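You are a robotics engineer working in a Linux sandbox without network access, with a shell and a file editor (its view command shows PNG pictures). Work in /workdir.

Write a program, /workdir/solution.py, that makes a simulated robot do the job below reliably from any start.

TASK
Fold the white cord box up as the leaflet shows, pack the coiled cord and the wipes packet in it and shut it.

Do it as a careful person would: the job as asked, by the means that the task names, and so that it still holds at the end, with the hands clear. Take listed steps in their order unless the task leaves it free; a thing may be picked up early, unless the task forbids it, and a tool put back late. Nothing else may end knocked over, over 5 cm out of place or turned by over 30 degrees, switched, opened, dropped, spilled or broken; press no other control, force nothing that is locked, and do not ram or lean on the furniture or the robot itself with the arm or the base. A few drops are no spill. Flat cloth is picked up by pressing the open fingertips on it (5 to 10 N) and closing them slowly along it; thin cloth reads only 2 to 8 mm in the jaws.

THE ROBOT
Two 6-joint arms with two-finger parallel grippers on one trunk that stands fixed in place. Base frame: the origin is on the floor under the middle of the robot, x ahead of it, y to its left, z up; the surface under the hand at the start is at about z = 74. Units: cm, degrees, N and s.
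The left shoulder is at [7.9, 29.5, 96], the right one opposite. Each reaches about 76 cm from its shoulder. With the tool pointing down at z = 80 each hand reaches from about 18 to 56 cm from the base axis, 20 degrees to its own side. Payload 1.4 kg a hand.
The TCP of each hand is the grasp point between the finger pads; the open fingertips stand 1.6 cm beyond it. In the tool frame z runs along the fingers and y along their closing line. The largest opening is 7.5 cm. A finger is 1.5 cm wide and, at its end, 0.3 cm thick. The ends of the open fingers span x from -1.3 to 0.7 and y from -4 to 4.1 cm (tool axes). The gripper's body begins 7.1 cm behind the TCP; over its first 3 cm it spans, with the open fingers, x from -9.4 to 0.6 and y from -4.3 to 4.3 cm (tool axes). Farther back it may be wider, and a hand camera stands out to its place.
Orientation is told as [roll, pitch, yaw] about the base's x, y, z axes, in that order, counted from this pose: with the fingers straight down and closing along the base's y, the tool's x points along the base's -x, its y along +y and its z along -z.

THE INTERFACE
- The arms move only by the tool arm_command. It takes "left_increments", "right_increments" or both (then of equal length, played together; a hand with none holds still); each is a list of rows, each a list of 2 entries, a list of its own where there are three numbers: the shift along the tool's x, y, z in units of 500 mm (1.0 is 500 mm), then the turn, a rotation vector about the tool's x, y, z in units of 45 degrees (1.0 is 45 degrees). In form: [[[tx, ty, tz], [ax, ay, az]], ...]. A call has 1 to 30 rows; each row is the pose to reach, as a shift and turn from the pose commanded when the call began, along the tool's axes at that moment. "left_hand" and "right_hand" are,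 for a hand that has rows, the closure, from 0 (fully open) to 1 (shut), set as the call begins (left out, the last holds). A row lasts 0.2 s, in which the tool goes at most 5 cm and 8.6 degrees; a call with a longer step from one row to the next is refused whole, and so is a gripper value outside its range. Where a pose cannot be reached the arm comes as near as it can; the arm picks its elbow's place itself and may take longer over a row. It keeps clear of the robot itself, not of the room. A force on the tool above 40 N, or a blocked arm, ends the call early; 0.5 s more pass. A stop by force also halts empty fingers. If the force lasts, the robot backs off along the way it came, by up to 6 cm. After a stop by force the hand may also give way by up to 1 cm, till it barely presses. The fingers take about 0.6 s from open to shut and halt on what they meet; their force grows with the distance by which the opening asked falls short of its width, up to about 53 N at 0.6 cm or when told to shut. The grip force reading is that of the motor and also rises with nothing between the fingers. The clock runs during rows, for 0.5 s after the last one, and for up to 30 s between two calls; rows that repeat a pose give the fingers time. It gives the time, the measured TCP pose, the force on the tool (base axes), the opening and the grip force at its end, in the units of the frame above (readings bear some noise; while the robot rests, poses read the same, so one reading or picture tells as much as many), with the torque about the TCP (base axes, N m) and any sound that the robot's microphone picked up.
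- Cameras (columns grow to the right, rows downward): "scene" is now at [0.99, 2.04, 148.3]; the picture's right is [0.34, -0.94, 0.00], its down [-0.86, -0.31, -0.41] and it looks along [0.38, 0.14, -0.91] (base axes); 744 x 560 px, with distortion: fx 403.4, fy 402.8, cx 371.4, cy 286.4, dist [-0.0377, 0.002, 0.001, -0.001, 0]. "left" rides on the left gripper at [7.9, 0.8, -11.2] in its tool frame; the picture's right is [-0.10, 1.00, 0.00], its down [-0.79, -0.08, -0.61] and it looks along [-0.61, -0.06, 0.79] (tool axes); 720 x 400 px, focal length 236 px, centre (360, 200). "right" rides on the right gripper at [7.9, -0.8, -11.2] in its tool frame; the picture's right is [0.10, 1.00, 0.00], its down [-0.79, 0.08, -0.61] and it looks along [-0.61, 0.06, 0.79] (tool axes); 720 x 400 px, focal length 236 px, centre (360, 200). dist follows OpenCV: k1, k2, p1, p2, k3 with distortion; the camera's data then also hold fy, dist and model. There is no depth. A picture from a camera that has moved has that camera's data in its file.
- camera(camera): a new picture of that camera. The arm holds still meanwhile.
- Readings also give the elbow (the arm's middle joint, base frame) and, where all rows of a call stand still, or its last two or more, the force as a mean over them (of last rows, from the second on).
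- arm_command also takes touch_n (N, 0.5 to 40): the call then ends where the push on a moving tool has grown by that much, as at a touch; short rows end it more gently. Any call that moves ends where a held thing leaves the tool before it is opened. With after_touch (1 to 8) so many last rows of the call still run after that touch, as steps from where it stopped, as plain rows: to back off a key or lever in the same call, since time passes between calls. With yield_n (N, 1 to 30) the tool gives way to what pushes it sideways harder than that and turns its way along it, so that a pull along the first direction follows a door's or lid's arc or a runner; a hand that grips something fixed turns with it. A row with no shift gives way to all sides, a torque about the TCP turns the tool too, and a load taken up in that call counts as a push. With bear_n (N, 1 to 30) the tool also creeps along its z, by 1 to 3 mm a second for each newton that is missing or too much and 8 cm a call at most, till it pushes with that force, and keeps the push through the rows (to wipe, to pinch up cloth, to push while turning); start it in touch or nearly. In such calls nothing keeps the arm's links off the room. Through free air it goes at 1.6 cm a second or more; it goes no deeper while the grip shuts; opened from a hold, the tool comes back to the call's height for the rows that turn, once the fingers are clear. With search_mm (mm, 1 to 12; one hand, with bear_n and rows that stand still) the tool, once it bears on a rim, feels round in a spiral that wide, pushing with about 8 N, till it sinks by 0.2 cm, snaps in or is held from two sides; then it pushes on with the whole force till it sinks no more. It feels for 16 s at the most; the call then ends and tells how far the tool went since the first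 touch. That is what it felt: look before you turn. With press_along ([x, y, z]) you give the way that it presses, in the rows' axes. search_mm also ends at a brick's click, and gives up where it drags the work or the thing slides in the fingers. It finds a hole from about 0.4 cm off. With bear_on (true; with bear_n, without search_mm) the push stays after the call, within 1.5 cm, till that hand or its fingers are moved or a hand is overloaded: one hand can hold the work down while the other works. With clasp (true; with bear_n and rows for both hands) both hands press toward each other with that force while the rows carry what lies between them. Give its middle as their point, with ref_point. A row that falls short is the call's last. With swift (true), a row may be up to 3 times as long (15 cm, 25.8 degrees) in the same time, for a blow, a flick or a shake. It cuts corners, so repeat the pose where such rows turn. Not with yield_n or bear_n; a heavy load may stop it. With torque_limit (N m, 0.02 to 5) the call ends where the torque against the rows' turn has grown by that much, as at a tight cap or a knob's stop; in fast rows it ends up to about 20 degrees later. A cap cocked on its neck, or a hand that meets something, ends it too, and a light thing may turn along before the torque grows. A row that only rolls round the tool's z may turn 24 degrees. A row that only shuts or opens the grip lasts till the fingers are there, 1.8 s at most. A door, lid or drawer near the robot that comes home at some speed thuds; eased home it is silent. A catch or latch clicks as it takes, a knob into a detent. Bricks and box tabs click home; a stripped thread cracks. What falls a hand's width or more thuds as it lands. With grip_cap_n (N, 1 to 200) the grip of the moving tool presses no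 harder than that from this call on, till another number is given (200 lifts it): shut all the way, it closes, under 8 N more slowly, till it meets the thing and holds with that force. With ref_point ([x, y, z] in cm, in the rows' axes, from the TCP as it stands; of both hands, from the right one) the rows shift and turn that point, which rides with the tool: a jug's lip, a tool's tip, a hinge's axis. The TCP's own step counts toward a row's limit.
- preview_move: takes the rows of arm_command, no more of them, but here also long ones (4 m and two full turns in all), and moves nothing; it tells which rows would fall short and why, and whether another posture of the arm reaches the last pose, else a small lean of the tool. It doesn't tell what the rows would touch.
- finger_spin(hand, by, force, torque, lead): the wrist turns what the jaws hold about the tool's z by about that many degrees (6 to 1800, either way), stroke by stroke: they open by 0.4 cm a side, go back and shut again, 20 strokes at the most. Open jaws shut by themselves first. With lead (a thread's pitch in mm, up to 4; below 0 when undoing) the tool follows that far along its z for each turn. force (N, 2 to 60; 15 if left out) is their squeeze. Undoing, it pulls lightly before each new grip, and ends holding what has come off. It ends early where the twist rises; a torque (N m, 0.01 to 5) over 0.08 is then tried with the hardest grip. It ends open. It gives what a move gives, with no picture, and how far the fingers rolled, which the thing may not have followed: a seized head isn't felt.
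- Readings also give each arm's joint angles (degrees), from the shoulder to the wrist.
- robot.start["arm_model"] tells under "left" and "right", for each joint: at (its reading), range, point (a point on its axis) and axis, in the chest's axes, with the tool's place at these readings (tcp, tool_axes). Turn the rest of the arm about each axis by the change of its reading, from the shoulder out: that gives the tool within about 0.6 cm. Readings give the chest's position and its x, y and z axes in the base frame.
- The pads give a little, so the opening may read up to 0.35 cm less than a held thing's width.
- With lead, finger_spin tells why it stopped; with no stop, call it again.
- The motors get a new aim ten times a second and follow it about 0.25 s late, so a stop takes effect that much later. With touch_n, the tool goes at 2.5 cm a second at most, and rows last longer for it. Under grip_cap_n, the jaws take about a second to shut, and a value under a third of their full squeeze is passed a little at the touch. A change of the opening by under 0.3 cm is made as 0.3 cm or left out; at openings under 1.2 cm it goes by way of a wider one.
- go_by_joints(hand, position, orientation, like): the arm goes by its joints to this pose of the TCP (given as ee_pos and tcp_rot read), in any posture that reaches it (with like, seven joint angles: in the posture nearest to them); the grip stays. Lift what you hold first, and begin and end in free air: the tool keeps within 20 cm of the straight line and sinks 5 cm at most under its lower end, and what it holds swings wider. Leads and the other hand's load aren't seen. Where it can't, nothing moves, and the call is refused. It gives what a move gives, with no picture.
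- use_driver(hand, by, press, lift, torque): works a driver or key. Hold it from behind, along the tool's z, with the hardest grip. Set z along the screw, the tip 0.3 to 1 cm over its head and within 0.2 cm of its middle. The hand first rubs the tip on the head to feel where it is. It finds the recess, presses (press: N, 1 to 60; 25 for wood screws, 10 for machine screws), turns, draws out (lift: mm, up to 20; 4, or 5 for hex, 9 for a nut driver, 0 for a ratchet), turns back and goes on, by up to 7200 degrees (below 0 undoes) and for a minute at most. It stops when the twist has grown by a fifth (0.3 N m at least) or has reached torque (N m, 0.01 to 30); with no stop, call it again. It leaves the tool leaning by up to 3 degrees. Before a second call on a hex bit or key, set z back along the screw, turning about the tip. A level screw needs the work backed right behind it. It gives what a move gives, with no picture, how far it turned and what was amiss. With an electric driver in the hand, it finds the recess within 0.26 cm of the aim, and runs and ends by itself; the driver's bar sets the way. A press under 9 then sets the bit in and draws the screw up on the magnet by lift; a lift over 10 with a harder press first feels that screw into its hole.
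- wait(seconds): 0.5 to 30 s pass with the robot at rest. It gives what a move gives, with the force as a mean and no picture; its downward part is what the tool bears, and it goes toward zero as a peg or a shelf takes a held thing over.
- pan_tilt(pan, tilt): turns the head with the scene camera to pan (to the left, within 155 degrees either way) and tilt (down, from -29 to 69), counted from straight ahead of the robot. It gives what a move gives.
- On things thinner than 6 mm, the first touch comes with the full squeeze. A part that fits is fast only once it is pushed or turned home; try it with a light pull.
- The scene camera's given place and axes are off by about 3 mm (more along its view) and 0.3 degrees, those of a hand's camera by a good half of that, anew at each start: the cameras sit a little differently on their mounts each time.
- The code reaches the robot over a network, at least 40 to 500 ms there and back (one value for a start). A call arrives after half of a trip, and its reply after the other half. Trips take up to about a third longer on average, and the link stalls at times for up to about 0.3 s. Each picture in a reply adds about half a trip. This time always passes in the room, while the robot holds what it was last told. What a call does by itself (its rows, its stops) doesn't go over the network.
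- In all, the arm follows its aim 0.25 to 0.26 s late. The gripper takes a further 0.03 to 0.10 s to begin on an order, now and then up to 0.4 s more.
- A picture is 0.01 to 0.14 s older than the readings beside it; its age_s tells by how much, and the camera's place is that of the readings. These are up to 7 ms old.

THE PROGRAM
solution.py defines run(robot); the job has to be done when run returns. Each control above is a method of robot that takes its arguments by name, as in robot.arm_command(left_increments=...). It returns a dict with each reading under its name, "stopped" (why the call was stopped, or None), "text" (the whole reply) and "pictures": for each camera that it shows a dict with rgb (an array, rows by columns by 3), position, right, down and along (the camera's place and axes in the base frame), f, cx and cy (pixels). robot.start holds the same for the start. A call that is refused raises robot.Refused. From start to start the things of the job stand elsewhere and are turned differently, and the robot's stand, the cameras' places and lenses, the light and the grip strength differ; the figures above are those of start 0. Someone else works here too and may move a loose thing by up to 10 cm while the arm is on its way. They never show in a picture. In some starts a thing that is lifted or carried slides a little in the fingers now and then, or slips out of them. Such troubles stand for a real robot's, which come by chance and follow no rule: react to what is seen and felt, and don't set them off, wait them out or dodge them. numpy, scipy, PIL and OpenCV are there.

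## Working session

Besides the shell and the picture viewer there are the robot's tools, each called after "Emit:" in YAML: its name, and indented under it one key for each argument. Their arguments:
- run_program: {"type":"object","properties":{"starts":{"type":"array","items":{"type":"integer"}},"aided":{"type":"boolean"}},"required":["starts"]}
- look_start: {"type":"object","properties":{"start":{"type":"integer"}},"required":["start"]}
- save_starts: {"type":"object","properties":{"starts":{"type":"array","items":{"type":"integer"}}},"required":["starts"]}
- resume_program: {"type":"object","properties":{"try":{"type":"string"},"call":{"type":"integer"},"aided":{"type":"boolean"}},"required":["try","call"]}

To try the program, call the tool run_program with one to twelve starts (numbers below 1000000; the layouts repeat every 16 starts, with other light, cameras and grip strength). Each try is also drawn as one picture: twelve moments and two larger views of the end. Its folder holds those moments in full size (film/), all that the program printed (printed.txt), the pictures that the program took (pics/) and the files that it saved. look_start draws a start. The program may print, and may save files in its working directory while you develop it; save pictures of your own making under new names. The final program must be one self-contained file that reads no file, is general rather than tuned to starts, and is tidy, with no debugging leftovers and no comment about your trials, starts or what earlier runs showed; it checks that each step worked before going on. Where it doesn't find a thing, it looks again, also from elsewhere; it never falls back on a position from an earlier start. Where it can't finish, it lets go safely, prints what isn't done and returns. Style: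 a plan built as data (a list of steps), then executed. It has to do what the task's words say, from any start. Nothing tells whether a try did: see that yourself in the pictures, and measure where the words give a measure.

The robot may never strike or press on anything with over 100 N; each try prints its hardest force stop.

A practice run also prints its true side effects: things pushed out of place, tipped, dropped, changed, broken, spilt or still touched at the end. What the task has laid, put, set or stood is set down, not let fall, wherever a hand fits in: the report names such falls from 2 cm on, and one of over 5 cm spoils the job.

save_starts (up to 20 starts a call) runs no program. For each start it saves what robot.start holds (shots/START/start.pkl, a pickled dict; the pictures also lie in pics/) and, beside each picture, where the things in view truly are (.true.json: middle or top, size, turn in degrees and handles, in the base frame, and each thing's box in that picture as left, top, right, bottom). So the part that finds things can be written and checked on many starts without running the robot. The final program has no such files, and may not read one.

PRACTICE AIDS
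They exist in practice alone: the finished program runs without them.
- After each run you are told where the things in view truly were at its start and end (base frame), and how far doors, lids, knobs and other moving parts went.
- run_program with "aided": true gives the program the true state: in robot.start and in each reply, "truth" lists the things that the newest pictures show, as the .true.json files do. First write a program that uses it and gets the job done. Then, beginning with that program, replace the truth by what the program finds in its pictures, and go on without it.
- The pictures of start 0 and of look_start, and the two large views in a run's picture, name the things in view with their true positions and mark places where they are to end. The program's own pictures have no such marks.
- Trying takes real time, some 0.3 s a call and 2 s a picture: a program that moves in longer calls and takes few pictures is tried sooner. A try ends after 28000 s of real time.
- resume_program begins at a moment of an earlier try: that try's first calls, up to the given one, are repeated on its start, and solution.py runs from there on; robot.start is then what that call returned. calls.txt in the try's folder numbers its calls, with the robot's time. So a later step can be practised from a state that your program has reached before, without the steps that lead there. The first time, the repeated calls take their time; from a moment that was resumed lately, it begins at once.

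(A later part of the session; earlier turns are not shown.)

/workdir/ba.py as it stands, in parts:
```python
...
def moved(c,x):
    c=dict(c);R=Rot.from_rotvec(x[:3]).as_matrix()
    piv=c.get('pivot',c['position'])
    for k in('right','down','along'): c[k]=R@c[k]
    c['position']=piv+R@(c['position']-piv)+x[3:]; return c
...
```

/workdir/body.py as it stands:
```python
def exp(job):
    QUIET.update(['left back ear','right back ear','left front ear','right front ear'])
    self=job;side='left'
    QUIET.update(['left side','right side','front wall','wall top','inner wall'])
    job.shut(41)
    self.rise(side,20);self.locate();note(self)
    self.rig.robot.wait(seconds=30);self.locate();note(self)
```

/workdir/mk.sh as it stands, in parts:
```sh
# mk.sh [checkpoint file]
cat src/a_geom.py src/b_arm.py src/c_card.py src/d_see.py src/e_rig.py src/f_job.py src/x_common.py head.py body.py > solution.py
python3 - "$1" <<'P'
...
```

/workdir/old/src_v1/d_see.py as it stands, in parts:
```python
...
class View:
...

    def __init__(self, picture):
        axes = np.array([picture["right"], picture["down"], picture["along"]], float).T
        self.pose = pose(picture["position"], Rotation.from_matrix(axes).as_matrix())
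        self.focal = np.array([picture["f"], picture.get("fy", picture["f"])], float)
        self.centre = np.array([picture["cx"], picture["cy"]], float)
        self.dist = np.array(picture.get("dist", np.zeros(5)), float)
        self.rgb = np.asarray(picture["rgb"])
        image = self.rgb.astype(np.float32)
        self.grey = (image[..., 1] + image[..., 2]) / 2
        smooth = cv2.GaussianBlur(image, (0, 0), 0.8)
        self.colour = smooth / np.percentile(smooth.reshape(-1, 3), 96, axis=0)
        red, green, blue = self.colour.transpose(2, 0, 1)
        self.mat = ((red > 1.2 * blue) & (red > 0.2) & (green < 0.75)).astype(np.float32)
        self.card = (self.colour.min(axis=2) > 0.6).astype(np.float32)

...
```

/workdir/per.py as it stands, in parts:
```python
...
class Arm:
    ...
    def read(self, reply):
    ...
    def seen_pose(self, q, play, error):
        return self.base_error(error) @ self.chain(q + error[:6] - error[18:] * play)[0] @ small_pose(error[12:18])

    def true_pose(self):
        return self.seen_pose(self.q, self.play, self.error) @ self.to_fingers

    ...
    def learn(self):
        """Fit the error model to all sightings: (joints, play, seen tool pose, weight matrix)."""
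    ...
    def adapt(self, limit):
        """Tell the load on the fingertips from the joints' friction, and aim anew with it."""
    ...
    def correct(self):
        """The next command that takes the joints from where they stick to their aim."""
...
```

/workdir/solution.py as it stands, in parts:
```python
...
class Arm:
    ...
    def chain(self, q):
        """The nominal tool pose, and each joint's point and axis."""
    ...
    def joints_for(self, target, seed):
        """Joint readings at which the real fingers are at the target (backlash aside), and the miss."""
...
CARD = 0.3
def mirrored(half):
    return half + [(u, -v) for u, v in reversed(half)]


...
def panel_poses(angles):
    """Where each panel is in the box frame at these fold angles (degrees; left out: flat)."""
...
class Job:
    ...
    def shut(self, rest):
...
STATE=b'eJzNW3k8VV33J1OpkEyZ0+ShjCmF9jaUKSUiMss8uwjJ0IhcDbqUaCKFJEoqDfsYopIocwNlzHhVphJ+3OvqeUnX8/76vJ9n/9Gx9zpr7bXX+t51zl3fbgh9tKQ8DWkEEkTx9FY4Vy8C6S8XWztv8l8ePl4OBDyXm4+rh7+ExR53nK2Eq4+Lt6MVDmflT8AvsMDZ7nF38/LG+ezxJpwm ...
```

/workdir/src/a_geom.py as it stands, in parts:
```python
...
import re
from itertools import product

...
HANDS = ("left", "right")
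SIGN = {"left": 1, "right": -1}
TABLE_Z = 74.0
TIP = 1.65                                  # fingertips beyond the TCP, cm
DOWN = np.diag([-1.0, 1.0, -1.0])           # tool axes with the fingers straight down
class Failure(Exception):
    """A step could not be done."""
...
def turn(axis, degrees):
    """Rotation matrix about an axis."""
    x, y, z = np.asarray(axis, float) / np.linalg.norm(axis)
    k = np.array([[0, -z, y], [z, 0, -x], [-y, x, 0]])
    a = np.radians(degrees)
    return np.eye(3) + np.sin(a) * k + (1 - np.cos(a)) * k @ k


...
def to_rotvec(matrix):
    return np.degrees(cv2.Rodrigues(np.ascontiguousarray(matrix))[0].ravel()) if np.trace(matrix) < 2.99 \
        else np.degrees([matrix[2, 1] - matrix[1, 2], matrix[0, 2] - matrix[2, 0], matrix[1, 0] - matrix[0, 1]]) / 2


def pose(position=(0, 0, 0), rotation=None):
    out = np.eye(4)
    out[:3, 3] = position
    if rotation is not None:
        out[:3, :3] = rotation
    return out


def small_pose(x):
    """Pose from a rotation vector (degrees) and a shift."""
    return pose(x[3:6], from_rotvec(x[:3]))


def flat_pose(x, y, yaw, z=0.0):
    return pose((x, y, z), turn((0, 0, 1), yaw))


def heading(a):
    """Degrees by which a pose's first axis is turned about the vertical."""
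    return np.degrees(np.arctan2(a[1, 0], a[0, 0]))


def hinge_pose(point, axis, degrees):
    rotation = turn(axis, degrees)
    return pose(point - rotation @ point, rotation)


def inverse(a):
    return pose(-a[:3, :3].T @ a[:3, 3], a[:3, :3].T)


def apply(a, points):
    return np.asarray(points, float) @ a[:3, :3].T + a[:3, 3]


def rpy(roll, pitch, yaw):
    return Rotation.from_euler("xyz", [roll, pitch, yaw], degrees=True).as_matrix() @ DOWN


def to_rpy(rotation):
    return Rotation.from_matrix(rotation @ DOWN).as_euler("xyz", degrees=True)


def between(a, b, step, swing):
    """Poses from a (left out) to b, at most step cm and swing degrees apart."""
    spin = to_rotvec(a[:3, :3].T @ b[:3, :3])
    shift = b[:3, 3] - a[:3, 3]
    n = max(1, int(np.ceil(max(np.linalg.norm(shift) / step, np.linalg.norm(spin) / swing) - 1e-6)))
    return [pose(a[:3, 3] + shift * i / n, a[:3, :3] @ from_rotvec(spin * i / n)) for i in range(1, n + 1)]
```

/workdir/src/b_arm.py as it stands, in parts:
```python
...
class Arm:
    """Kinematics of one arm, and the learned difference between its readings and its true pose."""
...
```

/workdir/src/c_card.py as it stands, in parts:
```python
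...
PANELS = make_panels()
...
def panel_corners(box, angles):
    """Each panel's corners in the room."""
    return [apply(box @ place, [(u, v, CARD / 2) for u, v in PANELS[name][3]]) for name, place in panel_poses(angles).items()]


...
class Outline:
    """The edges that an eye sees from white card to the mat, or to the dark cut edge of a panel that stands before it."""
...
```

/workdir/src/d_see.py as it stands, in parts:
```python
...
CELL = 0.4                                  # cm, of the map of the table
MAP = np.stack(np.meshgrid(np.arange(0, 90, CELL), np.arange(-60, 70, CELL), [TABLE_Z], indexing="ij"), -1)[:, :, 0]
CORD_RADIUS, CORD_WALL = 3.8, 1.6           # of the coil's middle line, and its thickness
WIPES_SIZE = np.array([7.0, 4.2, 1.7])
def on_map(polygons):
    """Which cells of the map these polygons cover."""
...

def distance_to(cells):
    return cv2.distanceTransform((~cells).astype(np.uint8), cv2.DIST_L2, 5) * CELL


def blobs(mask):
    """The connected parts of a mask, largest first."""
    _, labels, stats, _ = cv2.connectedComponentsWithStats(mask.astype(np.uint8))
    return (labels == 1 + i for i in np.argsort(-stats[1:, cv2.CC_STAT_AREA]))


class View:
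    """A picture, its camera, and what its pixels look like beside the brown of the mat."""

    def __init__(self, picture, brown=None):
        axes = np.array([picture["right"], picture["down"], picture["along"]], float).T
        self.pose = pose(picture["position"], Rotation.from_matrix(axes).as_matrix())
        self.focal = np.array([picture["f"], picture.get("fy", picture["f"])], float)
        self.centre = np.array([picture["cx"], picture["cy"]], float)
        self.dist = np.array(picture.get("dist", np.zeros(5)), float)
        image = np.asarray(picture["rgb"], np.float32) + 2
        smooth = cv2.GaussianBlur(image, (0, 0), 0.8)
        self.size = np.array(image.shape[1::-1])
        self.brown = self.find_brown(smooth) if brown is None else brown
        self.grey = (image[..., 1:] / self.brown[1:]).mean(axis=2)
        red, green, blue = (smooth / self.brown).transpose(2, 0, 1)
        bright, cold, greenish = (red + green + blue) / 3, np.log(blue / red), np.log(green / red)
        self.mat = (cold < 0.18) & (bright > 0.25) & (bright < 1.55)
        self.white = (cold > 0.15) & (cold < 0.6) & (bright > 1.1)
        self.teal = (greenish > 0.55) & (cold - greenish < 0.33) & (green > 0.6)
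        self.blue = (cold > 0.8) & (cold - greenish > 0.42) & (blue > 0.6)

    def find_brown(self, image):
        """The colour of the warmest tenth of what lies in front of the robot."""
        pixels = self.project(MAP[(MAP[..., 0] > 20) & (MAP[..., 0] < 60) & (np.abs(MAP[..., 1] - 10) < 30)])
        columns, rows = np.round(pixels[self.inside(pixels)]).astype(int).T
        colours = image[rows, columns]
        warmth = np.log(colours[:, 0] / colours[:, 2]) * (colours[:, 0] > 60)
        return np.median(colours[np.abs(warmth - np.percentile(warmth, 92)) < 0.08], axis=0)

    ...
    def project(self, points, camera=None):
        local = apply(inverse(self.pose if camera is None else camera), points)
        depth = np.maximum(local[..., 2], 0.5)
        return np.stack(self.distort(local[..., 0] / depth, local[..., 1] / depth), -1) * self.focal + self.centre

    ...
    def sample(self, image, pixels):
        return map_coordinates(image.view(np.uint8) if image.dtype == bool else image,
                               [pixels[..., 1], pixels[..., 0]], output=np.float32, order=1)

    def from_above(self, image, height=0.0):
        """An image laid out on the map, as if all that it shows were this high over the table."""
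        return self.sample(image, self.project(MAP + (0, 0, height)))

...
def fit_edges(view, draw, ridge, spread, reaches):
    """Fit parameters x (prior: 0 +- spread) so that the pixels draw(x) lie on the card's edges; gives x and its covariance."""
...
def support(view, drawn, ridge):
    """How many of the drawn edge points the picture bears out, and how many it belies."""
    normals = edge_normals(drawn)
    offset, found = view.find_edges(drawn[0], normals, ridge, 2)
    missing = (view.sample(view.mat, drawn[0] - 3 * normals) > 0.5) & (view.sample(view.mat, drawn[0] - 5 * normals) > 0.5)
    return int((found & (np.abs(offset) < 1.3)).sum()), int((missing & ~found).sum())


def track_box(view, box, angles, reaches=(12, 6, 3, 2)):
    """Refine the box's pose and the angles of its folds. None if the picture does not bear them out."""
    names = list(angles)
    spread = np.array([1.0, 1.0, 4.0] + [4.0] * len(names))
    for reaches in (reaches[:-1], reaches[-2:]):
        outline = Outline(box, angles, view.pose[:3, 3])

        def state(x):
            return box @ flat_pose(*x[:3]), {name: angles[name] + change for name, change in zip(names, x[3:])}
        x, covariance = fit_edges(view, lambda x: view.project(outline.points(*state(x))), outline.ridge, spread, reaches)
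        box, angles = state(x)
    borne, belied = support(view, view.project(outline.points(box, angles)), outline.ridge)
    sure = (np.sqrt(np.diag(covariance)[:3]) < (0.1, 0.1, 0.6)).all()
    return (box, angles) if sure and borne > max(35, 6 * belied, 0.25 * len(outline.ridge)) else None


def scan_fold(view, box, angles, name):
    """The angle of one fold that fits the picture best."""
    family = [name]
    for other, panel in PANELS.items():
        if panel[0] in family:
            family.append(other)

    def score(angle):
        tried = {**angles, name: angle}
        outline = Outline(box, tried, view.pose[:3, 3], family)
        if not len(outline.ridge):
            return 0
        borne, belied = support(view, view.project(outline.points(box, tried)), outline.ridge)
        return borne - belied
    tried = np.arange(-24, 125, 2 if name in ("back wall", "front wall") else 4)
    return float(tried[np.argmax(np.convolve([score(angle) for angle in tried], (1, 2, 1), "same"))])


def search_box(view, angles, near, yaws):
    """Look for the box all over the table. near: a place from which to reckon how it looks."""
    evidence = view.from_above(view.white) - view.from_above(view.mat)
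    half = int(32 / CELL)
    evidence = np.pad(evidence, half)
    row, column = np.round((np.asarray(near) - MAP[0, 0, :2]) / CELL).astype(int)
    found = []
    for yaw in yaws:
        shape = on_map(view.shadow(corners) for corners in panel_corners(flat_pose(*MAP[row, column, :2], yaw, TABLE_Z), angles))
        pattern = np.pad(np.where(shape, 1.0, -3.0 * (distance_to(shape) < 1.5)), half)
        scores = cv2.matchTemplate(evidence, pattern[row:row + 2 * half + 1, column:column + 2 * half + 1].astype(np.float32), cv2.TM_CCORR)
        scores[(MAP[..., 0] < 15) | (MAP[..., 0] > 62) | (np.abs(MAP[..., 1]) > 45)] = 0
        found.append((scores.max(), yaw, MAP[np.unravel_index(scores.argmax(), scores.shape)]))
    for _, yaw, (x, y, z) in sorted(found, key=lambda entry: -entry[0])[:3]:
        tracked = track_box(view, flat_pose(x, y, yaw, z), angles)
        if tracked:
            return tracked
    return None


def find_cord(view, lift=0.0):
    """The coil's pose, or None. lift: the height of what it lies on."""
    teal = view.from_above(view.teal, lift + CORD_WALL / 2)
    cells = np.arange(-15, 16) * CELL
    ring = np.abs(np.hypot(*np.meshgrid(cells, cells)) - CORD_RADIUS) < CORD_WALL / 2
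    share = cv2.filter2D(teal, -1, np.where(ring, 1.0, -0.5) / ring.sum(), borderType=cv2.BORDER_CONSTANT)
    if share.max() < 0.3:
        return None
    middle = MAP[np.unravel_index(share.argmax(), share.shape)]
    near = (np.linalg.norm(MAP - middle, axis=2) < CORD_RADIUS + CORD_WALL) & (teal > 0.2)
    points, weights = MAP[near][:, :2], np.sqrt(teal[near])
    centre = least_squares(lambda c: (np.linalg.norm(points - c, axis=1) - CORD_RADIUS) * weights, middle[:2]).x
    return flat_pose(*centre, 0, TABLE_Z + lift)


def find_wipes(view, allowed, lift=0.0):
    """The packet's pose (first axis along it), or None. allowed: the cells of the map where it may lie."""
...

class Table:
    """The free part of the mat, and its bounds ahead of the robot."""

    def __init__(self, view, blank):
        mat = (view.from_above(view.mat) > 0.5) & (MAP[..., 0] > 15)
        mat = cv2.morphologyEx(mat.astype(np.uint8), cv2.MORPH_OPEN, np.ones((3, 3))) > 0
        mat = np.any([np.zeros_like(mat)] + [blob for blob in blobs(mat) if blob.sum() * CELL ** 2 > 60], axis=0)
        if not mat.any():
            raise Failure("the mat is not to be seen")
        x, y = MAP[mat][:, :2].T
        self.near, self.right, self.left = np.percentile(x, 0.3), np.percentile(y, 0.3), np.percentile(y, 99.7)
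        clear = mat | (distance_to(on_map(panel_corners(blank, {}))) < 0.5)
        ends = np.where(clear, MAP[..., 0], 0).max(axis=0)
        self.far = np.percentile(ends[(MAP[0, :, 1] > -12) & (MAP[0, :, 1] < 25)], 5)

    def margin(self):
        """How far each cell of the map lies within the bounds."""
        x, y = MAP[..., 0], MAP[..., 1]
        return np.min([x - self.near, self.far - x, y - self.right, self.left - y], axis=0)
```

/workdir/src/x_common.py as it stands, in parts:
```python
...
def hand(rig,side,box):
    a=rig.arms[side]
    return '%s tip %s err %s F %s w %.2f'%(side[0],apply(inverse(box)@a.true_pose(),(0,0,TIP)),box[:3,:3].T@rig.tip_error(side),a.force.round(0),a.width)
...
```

View /workdir/v/a.png

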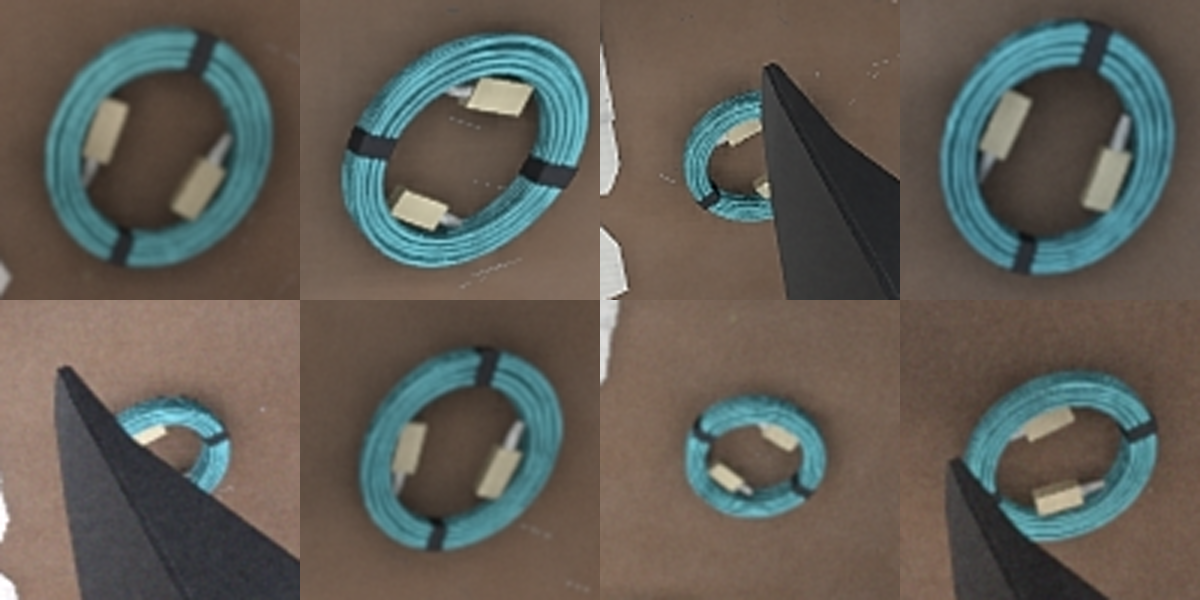

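```bash
cd /workdir && python3 - <<'P'
s=open('src/a_geom.py').read()
s=s.replace('''def heading(a):''','''def up(height):
    return pose((0, 0, height))


def heading(a):''')
s=s.replace('''def between(a, b, step, swing):''','''def close_to(a, b, distance, degrees):
    gap = inverse(a) @ b
    return np.linalg.norm(gap[:2, 3]) < distance and abs(heading(gap)) < degrees


def between(a, b, step, swing):''')
s=s.replace('''def to_rpy(rotation):
    return Rotation.from_matrix(rotation @ DOWN).as_euler("xyz", degrees=True)


''','')
open('src/a_geom.py','w').write(s)

s=open('src/d_see.py').read()
s=s.replace('''def distance_to(cells):''','''def look_up(cells, points):
    """A map's values at these points."""
    return map_coordinates(cells, np.moveaxis((points[..., :2] - MAP[0, 0, :2]) / CELL, -1, 0), order=1, mode="nearest")


def distance_to(cells):''')
s=s.replace("def __init__(self, picture, brown=None):","def __init__(self, picture):")
s=s.replace('''        self.brown = self.find_brown(smooth) if brown is None else brown
        self.grey = (image[..., 1:] / self.brown[1:]).mean(axis=2)
        red, green, blue = (smooth / self.brown).transpose(2, 0, 1)
''','''        brown = self.find_brown(smooth)
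        self.grey = (image[..., 1:] / brown[1:]).mean(axis=2)
        red, green, blue = (smooth / brown).transpose(2, 0, 1)
''')
s=s.replace('''        colours = image[rows, columns]
''','''        if len(rows) < 50:
            raise Failure("the camera does not face the table")
        colours = image[rows, columns]
''')
a=s.index('def scan_fold');b=s.index('def search_box')
s=s[:a]+'''def scan_fold(view, box, angles, name):
    """The angle of one fold that fits the picture best."""
    family = [name]
    for other, panel in PANELS.items():
        if panel[0] in family:
            family.append(other)

    def score(angle):
        tried = {**angles, name: angle}
        outline = Outline(box, tried, view.pose[:3, 3], family)
        if not len(outline.ridge):
            return 0
        borne, belied = support(view, view.project(outline.points(box, tried)), outline.ridge)
        return borne - belied
    tried = np.arange(-12, 103, 2)
    return float(tried[np.argmax(np.convolve([score(angle) for angle in tried], (1, 2, 1), "same"))])


def camera_lift(view, blank):
    """How much higher the camera is than it is said to be, going by the known size of the flat blank."""
    outline = Outline(blank, {}, view.pose[:3, 3])
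    return fit_edges(view, lambda x: view.project(outline.points(blank @ flat_pose(*x[:3]), {}), up(x[3]) @ view.pose),
                     outline.ridge, np.array([1, 1, 3, 0.6]), (3, 2, 2))[0][3]


'''+s[b:]
s=s.replace('''    """The coil's pose, or None. lift: the height of what it lies on."""''','''    """The coil's pose (first axis across its two plugs), or None. lift: the height of what it lies on."""''')
s=s.replace('''    return flat_pose(*centre, 0, TABLE_Z + lift)
''','''    around = np.exp(2j * np.pi * np.arange(60) / 60)
    inside = np.c_[centre + 2.3 * np.c_[around.real, around.imag], np.full(60, TABLE_Z + lift + 0.6)]
    plugs = np.clip(view.sample(view.grey * ~view.teal, view.project(inside)) - 1.1, 0, 0.6)
    return flat_pose(*centre, np.degrees(np.angle((plugs * around ** 2).sum())) / 2, TABLE_Z + lift)
''')
open('src/d_see.py','w').write(s)
P
cat > src/e_rig.py <<'P'


# ---------------------------------------------------------------- both arms and the cameras

def finger_pose(tip, rotation, offset=(0, 0, 0)):
    """Tool pose that puts the fingertips' middle (plus an offset in tool axes) at a point."""
    return pose(np.asarray(tip, float) - rotation @ (np.array([0, 0, TIP]) + offset), rotation)


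class Spot:
    """A pose of the real fingers, and the force that they exert there."""

    def __init__(self, tool, push=(0, 0, 0)):
        self.pose = tool
        self.push = np.asarray(push, float)


class Rig:
    """Moves the real fingers to poses in the room, and takes pictures."""

    def __init__(self, robot):
        self.robot = robot
        self.arms = {side: Arm(side, robot.start) for side in HANDS}
        self.target = {side: arm.true_pose() for side, arm in self.arms.items()}
        self.head = None
        self.camera_lift = 0.0
        self.clicks = 0
        self.carrying = False               # whether it matters when a held thing leaves the jaws

    def take(self, reply):
        for arm in self.arms.values():
            arm.read(reply)
        self.clicks += sum(line.count("click") for line in re.findall(r"heard.*", reply["text"]))
        return reply

    def wait(self, seconds):
        self.take(self.robot.wait(seconds=seconds))

    def start_over(self):
        """Aim from where the hands are, with no push."""
        for side, arm in self.arms.items():
            arm.aim, arm.lead, arm.push = arm.q.copy(), np.zeros(6), np.zeros(3)
            self.target[side] = arm.true_pose()

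    def send(self, commands, grips=None, **options):
        """Play lists of nominal poses, one list a hand."""
        count = max(len(rows) for rows in commands.values())
        rows = {side: poses + poses[-1:] * (count - len(poses)) for side, poses in commands.items()}
        last = {side: self.arms[side].command for side in rows}
        fine = {side: [] for side in rows}
        for i in range(count):
            parts = {side: between(last[side], rows[side][i], 4.8, 8.2) for side in rows}
            for side, part in parts.items():
                fine[side] += part + part[-1:] * (max(map(len, parts.values())) - len(part))
                last[side] = rows[side][i]
        while any(fine.values()):
            call = dict(options)
            for side, poses in fine.items():
                rows = [inverse(self.arms[side].command) @ row for row in poses[:30]]
                call[side + "_increments"] = [[(row[:3, 3] / 50).tolist(), (to_rotvec(row[:3, :3]) / 45).tolist()] for row in rows]
                if grips and side in grips:
                    call[side + "_hand"] = float(np.clip(1 - grips[side] / 7.5, 0, 1))
            reply = self.take(self.robot.arm_command(**call))
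            for side, poses in fine.items():
                self.arms[side].command = poses[:30][-1]
            stopped = reply["stopped"] or next(iter(re.findall(r".*out of reach.*", reply["text"])), None)
            if not stopped:
                fine = {side: poses[30:] for side, poses in fine.items()}
                continue
            fine = {side: fine.get(side, [self.arms[side].command]) for side in (HANDS if reply["stopped"] else fine)}
            for side in fine:
                self.arms[side].command = self.arms[side].reading
            if "left the tool" not in stopped or self.carrying:
                raise Failure("a move was cut short: " + stopped)
            row = int(re.search(r"row (\d+)", stopped).group(1))
            return self.send({side: poses[row - 1:] or poses[-1:] for side, poses in fine.items()}, grips, **options)

    def move(self, ways, grips=None, step=2.5, swing=6.0, rest=0, **options):
        """Take each hand through its list of spots. grips: opening in cm, set as the move begins."""
        commands = {}
        for side, way in ways.items():
            arm, last = self.arms[side], self.target[side]
            path, pushes = [], [arm.push]
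            for spot in way:
                part = between(last, spot.pose, step, swing)
                part += part[-1:] * (int(np.linalg.norm(spot.push - pushes[-1]) / 3) + 1 - len(part))
                path += part
                pushes += list(np.linspace(pushes[-1], spot.push, len(part) + 1)[1:])
                last = spot.pose
            commands[side] = arm.commands(path, pushes[1:])
            commands[side] += commands[side][-1:] * rest
            self.target[side] = last
        self.send(commands, grips, **options)

    def grip(self, side, opening, **options):
        """Open or shut the fingers, and wait till they have come to rest. Gives the opening reached."""
        arm = self.arms[side]
        for attempt in range(6):
            before = arm.width
            self.send({side: [arm.command] * 3}, {side: opening}, **options)
            if abs(arm.width - opening) < 0.35 or attempt and abs(arm.width - before) < 0.05:
                break
        return arm.width

    def settle(self, *sides, within=0.2):
        """In free air, nudge the joints till the fingertips are at their target."""
        for _ in range(5):
            off = [side for side in sides if np.linalg.norm(self.tip_error(side)) > within]
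            if not off:
                break
            self.send({side: [self.arms[side].correct()] * 2 for side in off})

    def press_to(self, side, tool, opening, limit, within=0.2):
        """Take the fingertips to a pose against the card's spring, pushing as hard as it takes, up to a limit."""
        arm = self.arms[side]
        self.move({side: [Spot(tool, arm.push)]}, {side: opening}, step=0.5)
        for _ in range(4):
            if np.linalg.norm(self.tip_error(side)) < within:
                break
            self.send({side: [arm.adapt(limit)] * 2})

    def tip_error(self, side):
        return apply(self.arms[side].true_pose(), (0, 0, TIP)) - apply(self.target[side], (0, 0, TIP))

    def scene_view(self, head):
        if head != self.head:
            self.take(self.robot.pan_tilt(pan=head[0], tilt=head[1]))
            self.wait(0.5)
            self.head = head
        view = View(self.robot.camera(camera="scene")["pictures"]["scene"])
        view.pose = up(self.camera_lift) @ view.pose
        return view

    def hand_view(self, side):
        self.wait(0.5)
        arm, view = self.arms[side], View(self.robot.camera(camera=side)["pictures"][side])
        view.pose = arm.seen_pose(arm.q, arm.play, arm.error) @ inverse(arm.reading) @ view.pose
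        return view

    def sight(self, side, box, angles):
        """Learn where a hand really is from its picture of the card. Tells if the picture served."""
        arm, view = self.arms[side], self.hand_view(side)
        guess = arm.seen_pose(arm.q, arm.play, arm.error)
        mount, outline = inverse(guess) @ view.pose, Outline(box, angles, view.pose[:3, 3])
        points = outline.points(box, angles)
        points = points[:, view.inside(view.project(points[0])) & ~outline.ridge]
        ridge = np.zeros(points.shape[1], bool)

        def fit(start):
            def draw(x):
                return view.project(points, start @ small_pose(x) @ mount)
            x, covariance = fit_edges(view, draw, ridge, np.array([4, 4, 4, 1, 1, 1.0]), (30, 20, 10, 5, 3, 2, 2))
            return *support(view, draw(x), ridge), start @ small_pose(x), covariance
        if len(ridge) < 60:
            return False
        starts = product((0, -4, 4), (0, -4, 4), *[(0,)] * 4) if len(arm.sightings) < 2 else [np.zeros(6)]
        borne, belied, seen, covariance = max((fit(guess @ small_pose(start)) for start in starts), key=lambda f: f[0] - f[1])
        if borne < max(50, 8 * belied, 0.4 * len(ridge)):
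            return False
        covariance = 4 * covariance + np.diag([0.12, 0.12, 0.12, 0.05, 0.05, 0.05]) ** 2
        arm.sightings.append((arm.q, arm.play, seen, np.linalg.cholesky(np.linalg.inv(covariance)).T))
        arm.learn()
        self.start_over()
        return True
P
```

```text
(no output)
```

```bash
cd /workdir && python3 - <<'P'
s=open('src/e_rig.py').read()
s=s.replace('''        self.clicks += sum(line.count("click") for line in re.findall(r"heard.*", reply["text"]))
        return reply
''','''        return self.listen(reply)

    def listen(self, reply):
        self.clicks += sum(line.count("click") for line in re.findall(r"heard.*", reply["text"]))
        return reply
''')
s=s.replace('View(self.robot.camera(camera="scene")["pictures"]["scene"])','View(self.listen(self.robot.camera(camera="scene"))["pictures"]["scene"])')
s=s.replace('View(self.robot.camera(camera=side)["pictures"][side])','View(self.listen(self.robot.camera(camera=side))["pictures"][side])')
s=s.replace('''        arm.learn()
        self.start_over()
''','''        arm.learn()
''')
open('src/e_rig.py','w').write(s)
s=open('src/d_see.py').read()
a=s.index('def track_box');b=s.index('def scan_fold')
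s=s[:a]+'''def track_box(view, box, angles):
    """Refine the box's pose and the angles of its folds: (score, pose, angles), or None if the picture belies them."""
    names = list(angles)
    spread = np.array([1.0, 1.0, 4.0] + [4.0] * len(names))
    for reaches in ((12, 6, 3), (3, 2)):
        outline = Outline(box, angles, view.pose[:3, 3])

        def state(x):
            return box @ flat_pose(*x[:3]), {name: angles[name] + change for name, change in zip(names, x[3:])}
        x, covariance = fit_edges(view, lambda x: view.project(outline.points(*state(x))), outline.ridge, spread, reaches)
        box, angles = state(x)
    borne, belied = support(view, view.project(outline.points(box, angles)), outline.ridge)
    sure = (np.sqrt(np.diag(covariance)[:3]) < (0.1, 0.1, 0.6)).all()
    return (borne - 2 * belied, box, angles) if sure and borne > max(35, 6 * belied, 0.4 * len(outline.ridge)) else None


def best_of(tracks):
    return max(filter(None, tracks), key=lambda track: track[0], default=None)


'''+s[b:]
a=s.index('    for _, yaw, (x, y, z) in sorted(found');b=s.index('def find_cord')
s=s[:a]+'''    found.sort(key=lambda entry: -entry[0])
    return best_of(track_box(view, flat_pose(x, y, yaw, z), angles) for _, yaw, (x, y, z) in found[:3])


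'''+s[b:]
a=s.index('class Table:')
s=s[:a]+'''def find_mat(view):
    """The cells of the map where bare mat is seen."""
    mat = ((view.from_above(view.mat) > 0.5) & (MAP[..., 0] > 15)).astype(np.uint8)
    mat = cv2.morphologyEx(cv2.morphologyEx(mat, cv2.MORPH_OPEN, np.ones((3, 3))), cv2.MORPH_CLOSE, np.ones((4, 4)))
    parts = [blob for blob in blobs(mat) if blob.sum() * CELL ** 2 > 60]
    if not parts:
        raise Failure("the mat is not to be seen")
    return np.any(parts, axis=0)


class Table:
    """The bounds of the mat, and how far ahead of the robot it is free."""

    def __init__(self, view, blank):
        mat = find_mat(view)
        x, y = MAP[mat][:, :2].T
        self.near, self.right = np.percentile(x, 0.3), np.percentile(y, 0.3)
        clear = mat | (distance_to(on_map(panel_corners(blank, {}))) < 0.5)
        ends = np.where(clear, MAP[..., 0], 0).max(axis=0)
        self.far = np.percentile(ends[(MAP[0, :, 1] > -12) & (MAP[0, :, 1] < 25)], 5)
        self.cells = distance_to(on_map([cv2.convexHull(MAP[clear][:, :2].astype(np.float32))[:, 0]])) < 1
'''
open('src/d_see.py','w').write(s)
P
cat > src/f_job.py <<'P'


# ---------------------------------------------------------------- moving about the box
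# Spots are written for the left hand, in a frame at the box whose first axis points away from the robot;
# for the right hand they are mirrored.

OTHER = {"left": "right", "right": "left"}
ASIDE = {side: pose((30, 35 * SIGN[side], 100), DOWN) for side in HANDS}
HEAD_TURNS = ((3, 60), (20, 65), (-14, 65))
FAR_CORNER = (-0.6, -0.17, 0)               # of the shut fingertips, in tool axes
NO_PUSH = (0, 0, 0)


def lean(roll=0, pitch=0, yaw=0):
    """Fingers down, then yawed, pitched (below 0: pointing ahead) and rolled (below 0: pointing inward)."""
    return turn((1, 0, 0), roll) @ turn((0, 1, 0), pitch) @ turn((0, 0, 1), yaw) @ DOWN


def mirror(side):
    return np.diag([1.0, SIGN[side], 1.0, 1.0])


def back(distance):
    """In tool axes, a step back along the fingers."""
    return pose((0, 0, -distance))


def polar(radius, degrees):
    return radius * np.array([np.cos(np.radians(degrees)), np.sin(np.radians(degrees))])


def steps(first, last, spacing):
    return np.linspace(first, last, int(np.ceil(abs(last - first) / spacing)) + 1)


def expect(condition, otherwise):
    if not condition:
        raise Failure(otherwise)


class Hands:
    """Keeps track of the box, and moves the hands about it."""

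    def __init__(self, robot):
        self.rig = Rig(robot)
        self.box = None
        self.angles = {}                    # of the folds made so far
        self.guesses = []                   # other angles that the step in hand may have left
        self.view = None

    def locate(self):
        """Find the box near where it was, else anywhere, else with the head turned."""
        for head in HEAD_TURNS:
            self.view = view = self.rig.scene_view(head)
            shapes = [{**self.angles, **guess} for guess in [{}] + self.guesses]
            if self.box is None:
                found = search_box(view, {}, (38, 5), range(-180, 180, 6))
            else:
                yaws = heading(self.box) + np.arange(-90, 91, 6)
                found = (best_of(track_box(view, self.box, shape) for shape in shapes)
                         or best_of(search_box(view, shape, self.box[:2, 3], yaws) for shape in shapes))
            if found:
                _, self.box, self.angles = found
                return
        raise Failure("the box is not to be seen")

    def measure(self, name):
        """The angle of a fold in the last picture."""
        self.angles[name] = scan_fold(self.view, self.box, self.angles, name)
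        return self.angles[name]

    def confirm(self, name, low, high):
        """With the hands aside, see that a fold rests between two angles."""
        self.aside()
        self.locate()
        angle = self.angles.get(name, 0)
        expect(low <= angle <= high or low <= self.measure(name) <= high, "the %s rests at %.0f degrees" % (name, angle))

    @property
    def frame(self):
        return self.box @ flat_pose(0, 0, -90 if "left back ear" in self.angles and heading(self.box) > 45 else 0)

    def spot(self, side, tip, rotation, push=NO_PUSH, offset=(0, 0, 0)):
        frame = self.frame @ mirror(side)
        return Spot(frame @ finger_pose(tip, rotation, offset) @ mirror(side), frame[:3, :3] @ push)

    def grip_at(self, side, tip, rotation):
        """The same, as a tool pose in the box frame."""
        return inverse(self.box) @ self.spot(side, tip, rotation).pose

    def go(self, side, *way, **options):
        """way: (tip, rotation[, push[, offset]]) for each spot."""
        self.rig.move({side: [self.spot(side, *spot) for spot in way]}, **options)

    def follow(self, side, tools, **options):
        self.rig.move({side: [Spot(tool) for tool in tools]}, **options)

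    def reachable(self, side, *tools):
        arm = self.rig.arms[side]
        return all(arm.joints_for(tool, arm.aim)[1] < 0.1 for tool in tools)

    def leant(self, side, tool, most):
        """The pose, leant about the fingertips toward the shoulder as far as it takes to reach it; or None."""
        tip = apply(tool, (0, 0, TIP))
        axis = np.cross(tip - self.rig.arms[side].points[0], (0, 0, 1))
        tools = (hinge_pose(tip, axis, angle) @ tool for angle in np.arange(0, most + 1, 2))
        return next((tool for tool in tools if self.reachable(side, tool)), None)

    def within_reach(self, side, tool):
        leant = self.leant(side, tool, 40)
        expect(leant is not None, "the %s arm cannot reach %s" % (side, np.round(tool[:3, 3])))
        return leant

    def first_reachable(self, side, angles, tools):
        """The first of these angles for which the hand can reach all of tools(angle)."""
        angle = next((angle for angle in angles if self.reachable(side, *tools(angle))), None)
        expect(angle is not None, "the %s arm cannot follow the fold" % side)
        return angle

    def ease(self, side):
        if self.rig.arms[side].push.any():
            self.follow(side, [self.rig.target[side]])

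    def rise(self, side, height=8):
        """Stop pushing and go straight up till the fingertips are this high over the table."""
        self.ease(side)
        missing = TABLE_Z + height - apply(self.rig.target[side], (0, 0, TIP))[2]
        if missing > 0.2:
            self.follow(side, [self.within_reach(side, up(missing) @ self.rig.target[side])], step=1.5)

    def withdraw(self, side, distance):
        """Stop pushing and draw the fingers back along themselves."""
        self.ease(side)
        self.follow(side, [self.within_reach(side, self.rig.target[side] @ back(distance))], step=1.5)

    def aside(self, *sides):
        """Take these hands, or both, out of the way and out of the picture."""
        sides = [side for side in sides or HANDS if not np.allclose(self.rig.target[side], ASIDE[side])]
        for side in sides:
            self.rise(side)
        if sides:
            self.rig.move({side: [Spot(ASIDE[side])] for side in sides}, step=4, swing=8)

    def approach(self, ways, opening):
        """Go by poses in the box frame, one list a hand, and see that the box has not been moved meanwhile."""
        self.rig.move({side: [Spot(self.within_reach(side, self.box @ tool)) for tool in way] for side, way in ways.items()},
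                      {side: opening for side in ways}, step=4, swing=8)
        before = self.box
        self.locate()
        expect(close_to(before, self.box, 1.5, 5), "the box has been moved")

    def hold(self, side, u, v, rotation, force):
        """Press the card to the table with the shut fingertips, and see where the box is then."""
        grip = self.grip_at(side, (u, v, 0.3), rotation)
        self.rise(side)
        self.approach({side: [up(7.7) @ grip]}, 0)
        tool = self.within_reach(side, self.box @ grip)
        self.follow(side, [self.within_reach(side, up(1.7) @ tool)])
        self.rig.move({side: [Spot(up(-0.1) @ tool), Spot(tool, (0, 0, -force))]}, step=0.5)
        self.locate()

    def take_wall(self, side, grip, opening, force):
        """Come down on a standing wall and pinch it. grip: the tool's pose in the box frame."""
        self.approach({side: [up(6) @ grip]}, opening)
        self.follow(side, [self.box @ grip])
        self.rig.settle(side)
        self.rig.grip(side, 0, grip_cap_n=force)
        self.check_pinch(side, "wall")

    def check_pinch(self, side, name):
        expect(0.08 < self.rig.arms[side].width < 1.5, "the %s is not between the fingers" % name)
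P
cat > src/g_fold.py <<'P'


# ---------------------------------------------------------------- folding

SIDE_UPRIGHT = 86                           # degrees, of a side while it is pinched
ROLLED = {"left side": 89, "right side": 89, "front wall": 89, "wall top": 82, "inner wall": 97}
SHUT = {"back wall": 89, "lid": 92, "lid flap": 86}


class Folder(Hands):
    """The leaflet's steps. Card springs back, so each fold is taken well past its final angle."""

    def fold_side(self, side):
        name, other = side + " side", OTHER[side]
        self.guesses = [{name: 0}, {name: 40}, {name: 80}]
        if self.angles.get(name, 0) < 25:
            self.hold(other, *((4.0, 7.5, lean()) if other + " side" in self.angles else (4.5, 12.8, lean(-10))), 14)
            self.pry_side(side)
            self.hold(other, 0, 2, lean(-20), 20)
        else:
            self.hold(other, 0, 2, lean(-20), 20)
            self.go(side, ((0, 16, 8), lean(-30)), ((0, 15, 1.2), lean(-55)), grips={side: 0})

        def at(angle, force):
            v, w = polar(3.3, angle) + polar(0.45, angle - 90)
            return (0, 8.42 + v, max(0.15 + w, 0.3)), lean(-55 + angle / 15), (0, *polar(force, angle + 90))
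        self.go(side, *[at(angle, 5) for angle in steps(15, 145, 10)], step=0.6, rest=10)
        self.go(side, *[at(angle, 0) for angle in steps(135, 55, 10)], step=0.8)
        self.confirm(name, 66, 96)

    def pry_side(self, side):
        """Lift the side's cut edge by friction, and turn a fingertip in under it."""
        u, v, push, slant = 4.0, 13.1, (0, -8, 0), turn((0, 0, 1), -20)

        def corner(tip, rotation, push=NO_PUSH):
            return tip, rotation, push, FAR_CORNER
        self.go(side, corner((u, v + 1.5, 7), slant @ DOWN), corner((u, v + 1, 2), slant @ DOWN), grips={side: 0})
        self.rig.settle(side)
        self.go(side, corner((u, v + 0.6, 0), slant @ DOWN, (0, 0, -2)), corner((u, v, 0), slant @ DOWN, (0, -8, -2)),
                corner((u, v, 2), slant @ DOWN, push), step=0.4)
        self.go(side, *[corner((u, v, 2), rotation, push) for rotation in (
            slant @ lean(0, -30), slant @ lean(-36, -30), lean(-36, -30), lean(-50, -30))], swing=3)
        self.go(side, corner((u - 2, v - 0.5, 1.8), lean(-56, -25), (0, -6, 0)),
                corner((u - 5, v - 1.5, 1.3), lean(-60, -10), (0, -4, 0)),
                ((0, v - 2.3, 1.0), lean(-60), (0, -3, 0)), ((1, v - 2.3, 1.0), lean(-60)), step=0.4, swing=3)

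    def fold_ear(self, wall, end):
        name, ahead, outward = "%s %s ear" % (wall, end), 1 if end == "back" else -1, SIGN[wall]
        side, flipped = wall if end == "back" else "right", name == "right front ear"

        def at(angle, hand_angle=0):
            """The tool pose that pinches the ear from above. Flipped, the fingers' sloping edges face its hinge."""
            hand_angle = max(angle, hand_angle)
            axes, panel = (self.box @ panel_poses({wall + " side": SIDE_UPRIGHT, name: a})[name] for a in (hand_angle, angle))
            radial, upward = ahead * axes[:3, 0], outward * axes[:3, 1]
            tilt = 5 if flipped else np.interp(hand_angle, (100, 160), (0, 15))
            rotation = np.c_[-radial, np.cross(upward, radial), -upward] @ turn((0, 1, 0), tilt) @ turn((0, 0, 1), 180 * flipped)
            return finger_pose(apply(panel, (ahead * 10.1, outward * (10.7 if flipped else 10.1), CARD / 2)), rotation)
        now = self.measure(name) if name in self.angles else 0
        self.hold(OTHER[side], *((16, 6.5, lean(-25)) if end == "back" else (0, 15, lean(-20))), 16)
        first = self.first_reachable(side, now + np.arange(0, 60, 3), lambda a: (up(6) @ at(now, a), at(now, a), at(a)))
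        self.follow(side, [self.within_reach(side, up(6) @ at(60)), up(6) @ at(now, first)], grips={side: 5}, step=4, swing=8)
        self.follow(side, [at(now, first)])
        self.rig.settle(side)
        self.follow(side, [at(first)], grips={side: 0}, step=0.4, rest=3, grip_cap_n=200)
        self.rig.grip(side, 0)
        self.angles[name] = now
        self.check_pinch(side, name)
        self.follow(side, [at(angle) for angle in steps(first, 120, 8)])
        last = self.first_reachable(side, range(165, 120, -3), lambda a: [at(a)])
        self.follow(side, [at(angle) for angle in steps(120, last, 8)], rest=10)
        self.check_pinch(side, name)
        self.follow(side, [at(angle) for angle in steps(last, 93 if end == "back" else 84, 8)])
        self.rig.grip(side, 2.5)
        self.angles[name] = 91
        self.confirm(name, 78, 102)

    def side_grip(self, u, flipped=False):
        """The tool's pose, in the box frame, that pinches the standing right side."""
        panel = panel_poses({"right side": SIDE_UPRIGHT})["right side"]
        along, upward = panel[:3, 0], -panel[:3, 1]
        rotation = np.c_[-along, np.cross(upward, along), -upward] @ turn((0, 0, 1), 180 * flipped) @ turn((0, 1, 0), -15)
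        return finger_pose(apply(panel, (u, -10.4, CARD / 2)), rotation)

    def front_grip(self, height=2.0):
        """The same for the rolled front wall."""
        return finger_pose((-5.95, 0, height), lean(0, 0, -90))

    def reach_under_front(self):
        """Tip the tray by its far side, so that a fingertip can slip under the flat front wall."""
        self.go("right", ((2, 19, 8), lean(-30)), ((2, 19, 2.5), lean(-52)), grips={"right": 0})
        grip = self.side_grip(2.0, flipped=True)
        self.take_wall("left", grip, 3.5, 200)
        tilts = [self.box @ hinge_pose(np.array([0, 8.42, 0]), (1, 0, 0), -angle) @ grip for angle in steps(0, 16, 4)]
        self.follow("left", [self.within_reach("left", tilt) for tilt in tilts])
        self.go("right", ((2, 17, 1.0), lean(-52)), ((2, 14, 1.0), lean(-52)), step=1.0)
        self.follow("left", [self.within_reach("left", tilt) for tilt in tilts[:0:-1]])
        self.rig.grip("left", 3)

    def roll_front_wall(self):
        side = "right"
        self.guesses = [{"front wall": 10, "wall top": 5, "inner wall": 4}, {"front wall": 0, "wall top": 0, "inner wall": 0}]
        self.reach_under_front()
        self.hold("left", -1.5, 1.5, lean(-25), 20)
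        expect(self.measure("front wall") > 3, "the fingertip is not under the front wall")
        self.guesses += [{"front wall": 45, "wall top": top, "inner wall": top / 2} for top in (0, 45)] + [ROLLED]

        def rising(angle):
            y, w = polar(8.6, angle) + polar(0.4, angle - 90)
            return (0, 6.27 + y, 0.15 + w), lean(np.interp(angle, (15, 60, 85), (-50, -32, -5))), (0, *polar(2, angle + 90))

        def rolling(front, top, inner):
            """The leading fingertip on the inner wall, and the opening at which the other one backs the front wall."""
            u, _, w = apply(panel_poses({"front wall": front, "wall top": top, "inner wall": inner})["inner wall"], (-15.1, 0, -0.1))
            opening = 6.75 + u if top + inner > 110 else 5.8
            return self.spot(side, (0, -u, w - 0.3 * min(1, top / 60)), lean(-3), NO_PUSH, (0, -opening / 2 - 0.1, 0)).pose, opening
        self.go(side, *[rising(angle) for angle in steps(15, 83, 8)], step=0.8)
        self.rig.move({side: [Spot(rolling(82, 5, 5)[0], self.rig.arms[side].push)]}, {side: 5.8}, step=0.8)
        for state in ((92, 15, 10), (92, 35, 12), (92, 55, 13), (91, 70, 12), (91, 82, 10), (88, 70, 8), (78, 60, 4), (68, 55, 2),
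                      (75, 62, 4), (83, 75, 9), (85, 86, 12), (86, 92, 14), (88, 92, 25), (88, 92, 40), (88, 92, 55), (88, 92, 66)):
            self.rig.press_to(side, *rolling(*state), limit=14, within=0.25)
        self.withdraw("left", 8)
        self.aside("left")
        for opening in (2.2, 1.4, 0.8):
            self.rig.press_to(side, self.spot(side, (0, 6.45 - opening / 2, 2.5), lean()).pose, opening, limit=15)
        self.rub_down()
        self.confirm("inner wall", 85, 110)

    def rub_down(self):
        """Slide the pinching fingers down the rolled wall, which drives its tabs into the floor, and let go."""
        for height in (1.8, 1.2, 0.6):
            if self.rig.clicks < 2:
                self.rig.press_to("right", self.box @ self.front_grip(height), 0.8, limit=15)
        self.ease("right")
        self.rig.grip("right", 3, grip_cap_n=200)

    def click_tabs(self):
        if self.rig.clicks < 2:
            self.take_wall("right", self.front_grip(3.0), 4, 25)
            self.rub_down()
            self.aside()
        expect(self.rig.clicks >= 2, "the tabs have not clicked")

    def raise_lid(self):
        side, grip = "left", self.front_grip()
        self.guesses = [{"back wall": angle, "lid": 0} for angle in (0, 20, 32, 44)] + [{"back wall": 5, "lid": 4}]
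        self.go(side, ((0, 30, 8), lean(-30)), ((0, 29, 2.5), lean(-50)), grips={side: 0})
        if self.angles.get("back wall", 0) < 10:
            self.take_wall("right", grip, 4, 20)
            tilts = [self.box @ hinge_pose(np.array([-6.4, 0, 0]), (0, 1, 0), -angle) @ grip for angle in steps(0, 10, 3)]
            self.follow("right", tilts)
            self.go(side, ((0, 27, 1.0), lean(-50)), ((0, 24, 1.0), lean(-50)), step=1.0)
            self.follow("right", tilts[:0:-1])
            self.rig.grip("right", 3.5, grip_cap_n=200)
        self.hold("right", -1.5, -1, lean(-20), 20)

        def rising(angle, force):
            y, w = polar(17.6, angle) + polar(0.4, angle - 90)
            return (0, 6.23 + y, 0.15 + w), lean(np.interp(angle, (10, 60, 95), (-50, -45, -35))), (0, *polar(force, angle + 90))
        self.go(side, *[rising(angle, 1.5) for angle in steps(8, 97, 5)], step=1.2, rest=10)
        self.go(side, *[rising(angle, 0) for angle in steps(92, 38, 5)], step=1.2)
        self.go(side, ((0, 26, 12), lean(-45)))
        self.confirm("back wall", 33, 60)

    def fold_wing(self, wall):
        side, name, outward = "left", wall + " lid wing", SIGN[wall]
        now = self.measure(name) if name in self.angles else 0
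        self.hold("right", -1.5, -1, lean(-20), 20)
        rest = self.angles["back wall"]

        def at(angle, back_wall=65, hand_angle=0):
            """The tool pose that pinches the wing from the lid's free edge."""
            hand_angle = max(angle, hand_angle)
            axes, panel = (self.box @ panel_poses({"back wall": back_wall, name: a})[name] for a in (hand_angle, angle))
            radial, upward = outward * axes[:3, 1], axes[:3, 0]
            rotation = np.c_[-radial, np.cross(upward, radial), -upward] @ turn((0, 1, 0), np.interp(hand_angle, (100, 160), (0, 12)))
            return finger_pose(apply(panel, (18.6, outward * 10.4, CARD / 2)), rotation)
        first = self.first_reachable(side, now + np.arange(0, 60, 3),
                                     lambda a: (at(now, rest, a) @ back(7), at(now, rest, a), at(a, rest)))
        self.follow(side, [at(now, rest, 70) @ back(9), at(now, rest, first) @ back(7)], grips={side: 6})
        self.follow(side, [at(now, rest, first)])
        self.rig.settle(side)
        self.follow(side, [at(first, rest)], grips={side: 0}, step=0.4, rest=3, grip_cap_n=200)
        self.rig.grip(side, 0)
        self.angles[name] = now
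        self.check_pinch(side, name)
        self.follow(side, [at(angle, np.interp(angle, (first, max(first, 90)), (rest, 65))) for angle in steps(first, 120, 8)])
        last = self.first_reachable(side, range(153, 120, -3), lambda a: [at(a)])
        self.follow(side, [at(angle) for angle in steps(120, last, 8)], rest=10)
        self.check_pinch(side, name)
        self.follow(side, [at(angle, np.interp(angle, (88, last), (rest, 65))) for angle in steps(last, 88, 8)])
        self.rig.grip(side, 3)
        self.withdraw(side, 8)
        self.angles[name] = 88
        self.confirm(name, 82, 104)

    def fold_flap(self):
        """The flap is creased only lightly: its spring against the front wall is what keeps the lid shut."""
        side, name = "left", "lid flap"
        self.hold("right", -1.5, -0.8, lean(-28), 20)
        rest, now = self.angles["back wall"], self.angles.get(name, 0)

        def at(angle, back_wall):
            panel = self.box @ panel_poses({"back wall": back_wall, name: angle})[name]
            upward, across = panel[:3, 0], panel[:3, 1]
            return finger_pose(apply(panel, (23.9, 0, CARD / 2)), np.c_[across, np.cross(across, upward), -upward])
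        self.follow(side, [self.within_reach(side, at(30, rest) @ back(8)), at(now, rest) @ back(5), at(now, rest)], grips={side: 5})
        self.rig.settle(side)
        self.rig.grip(side, 0, grip_cap_n=200)
        self.check_pinch(side, name)
        self.angles[name] = 30
        self.follow(side, [at(40, 40), at(80, 32), at(102, 26)], step=1, swing=4, rest=5)
        self.check_pinch(side, name)
        self.follow(side, [at(80, 32), at(58, rest)], step=1, swing=4)
        self.rig.grip(side, 3)
        self.withdraw(side, 5)
        self.angles[name] = 55
        self.confirm("back wall", 30, 60)

    def shut_lid(self):
        side = "left"
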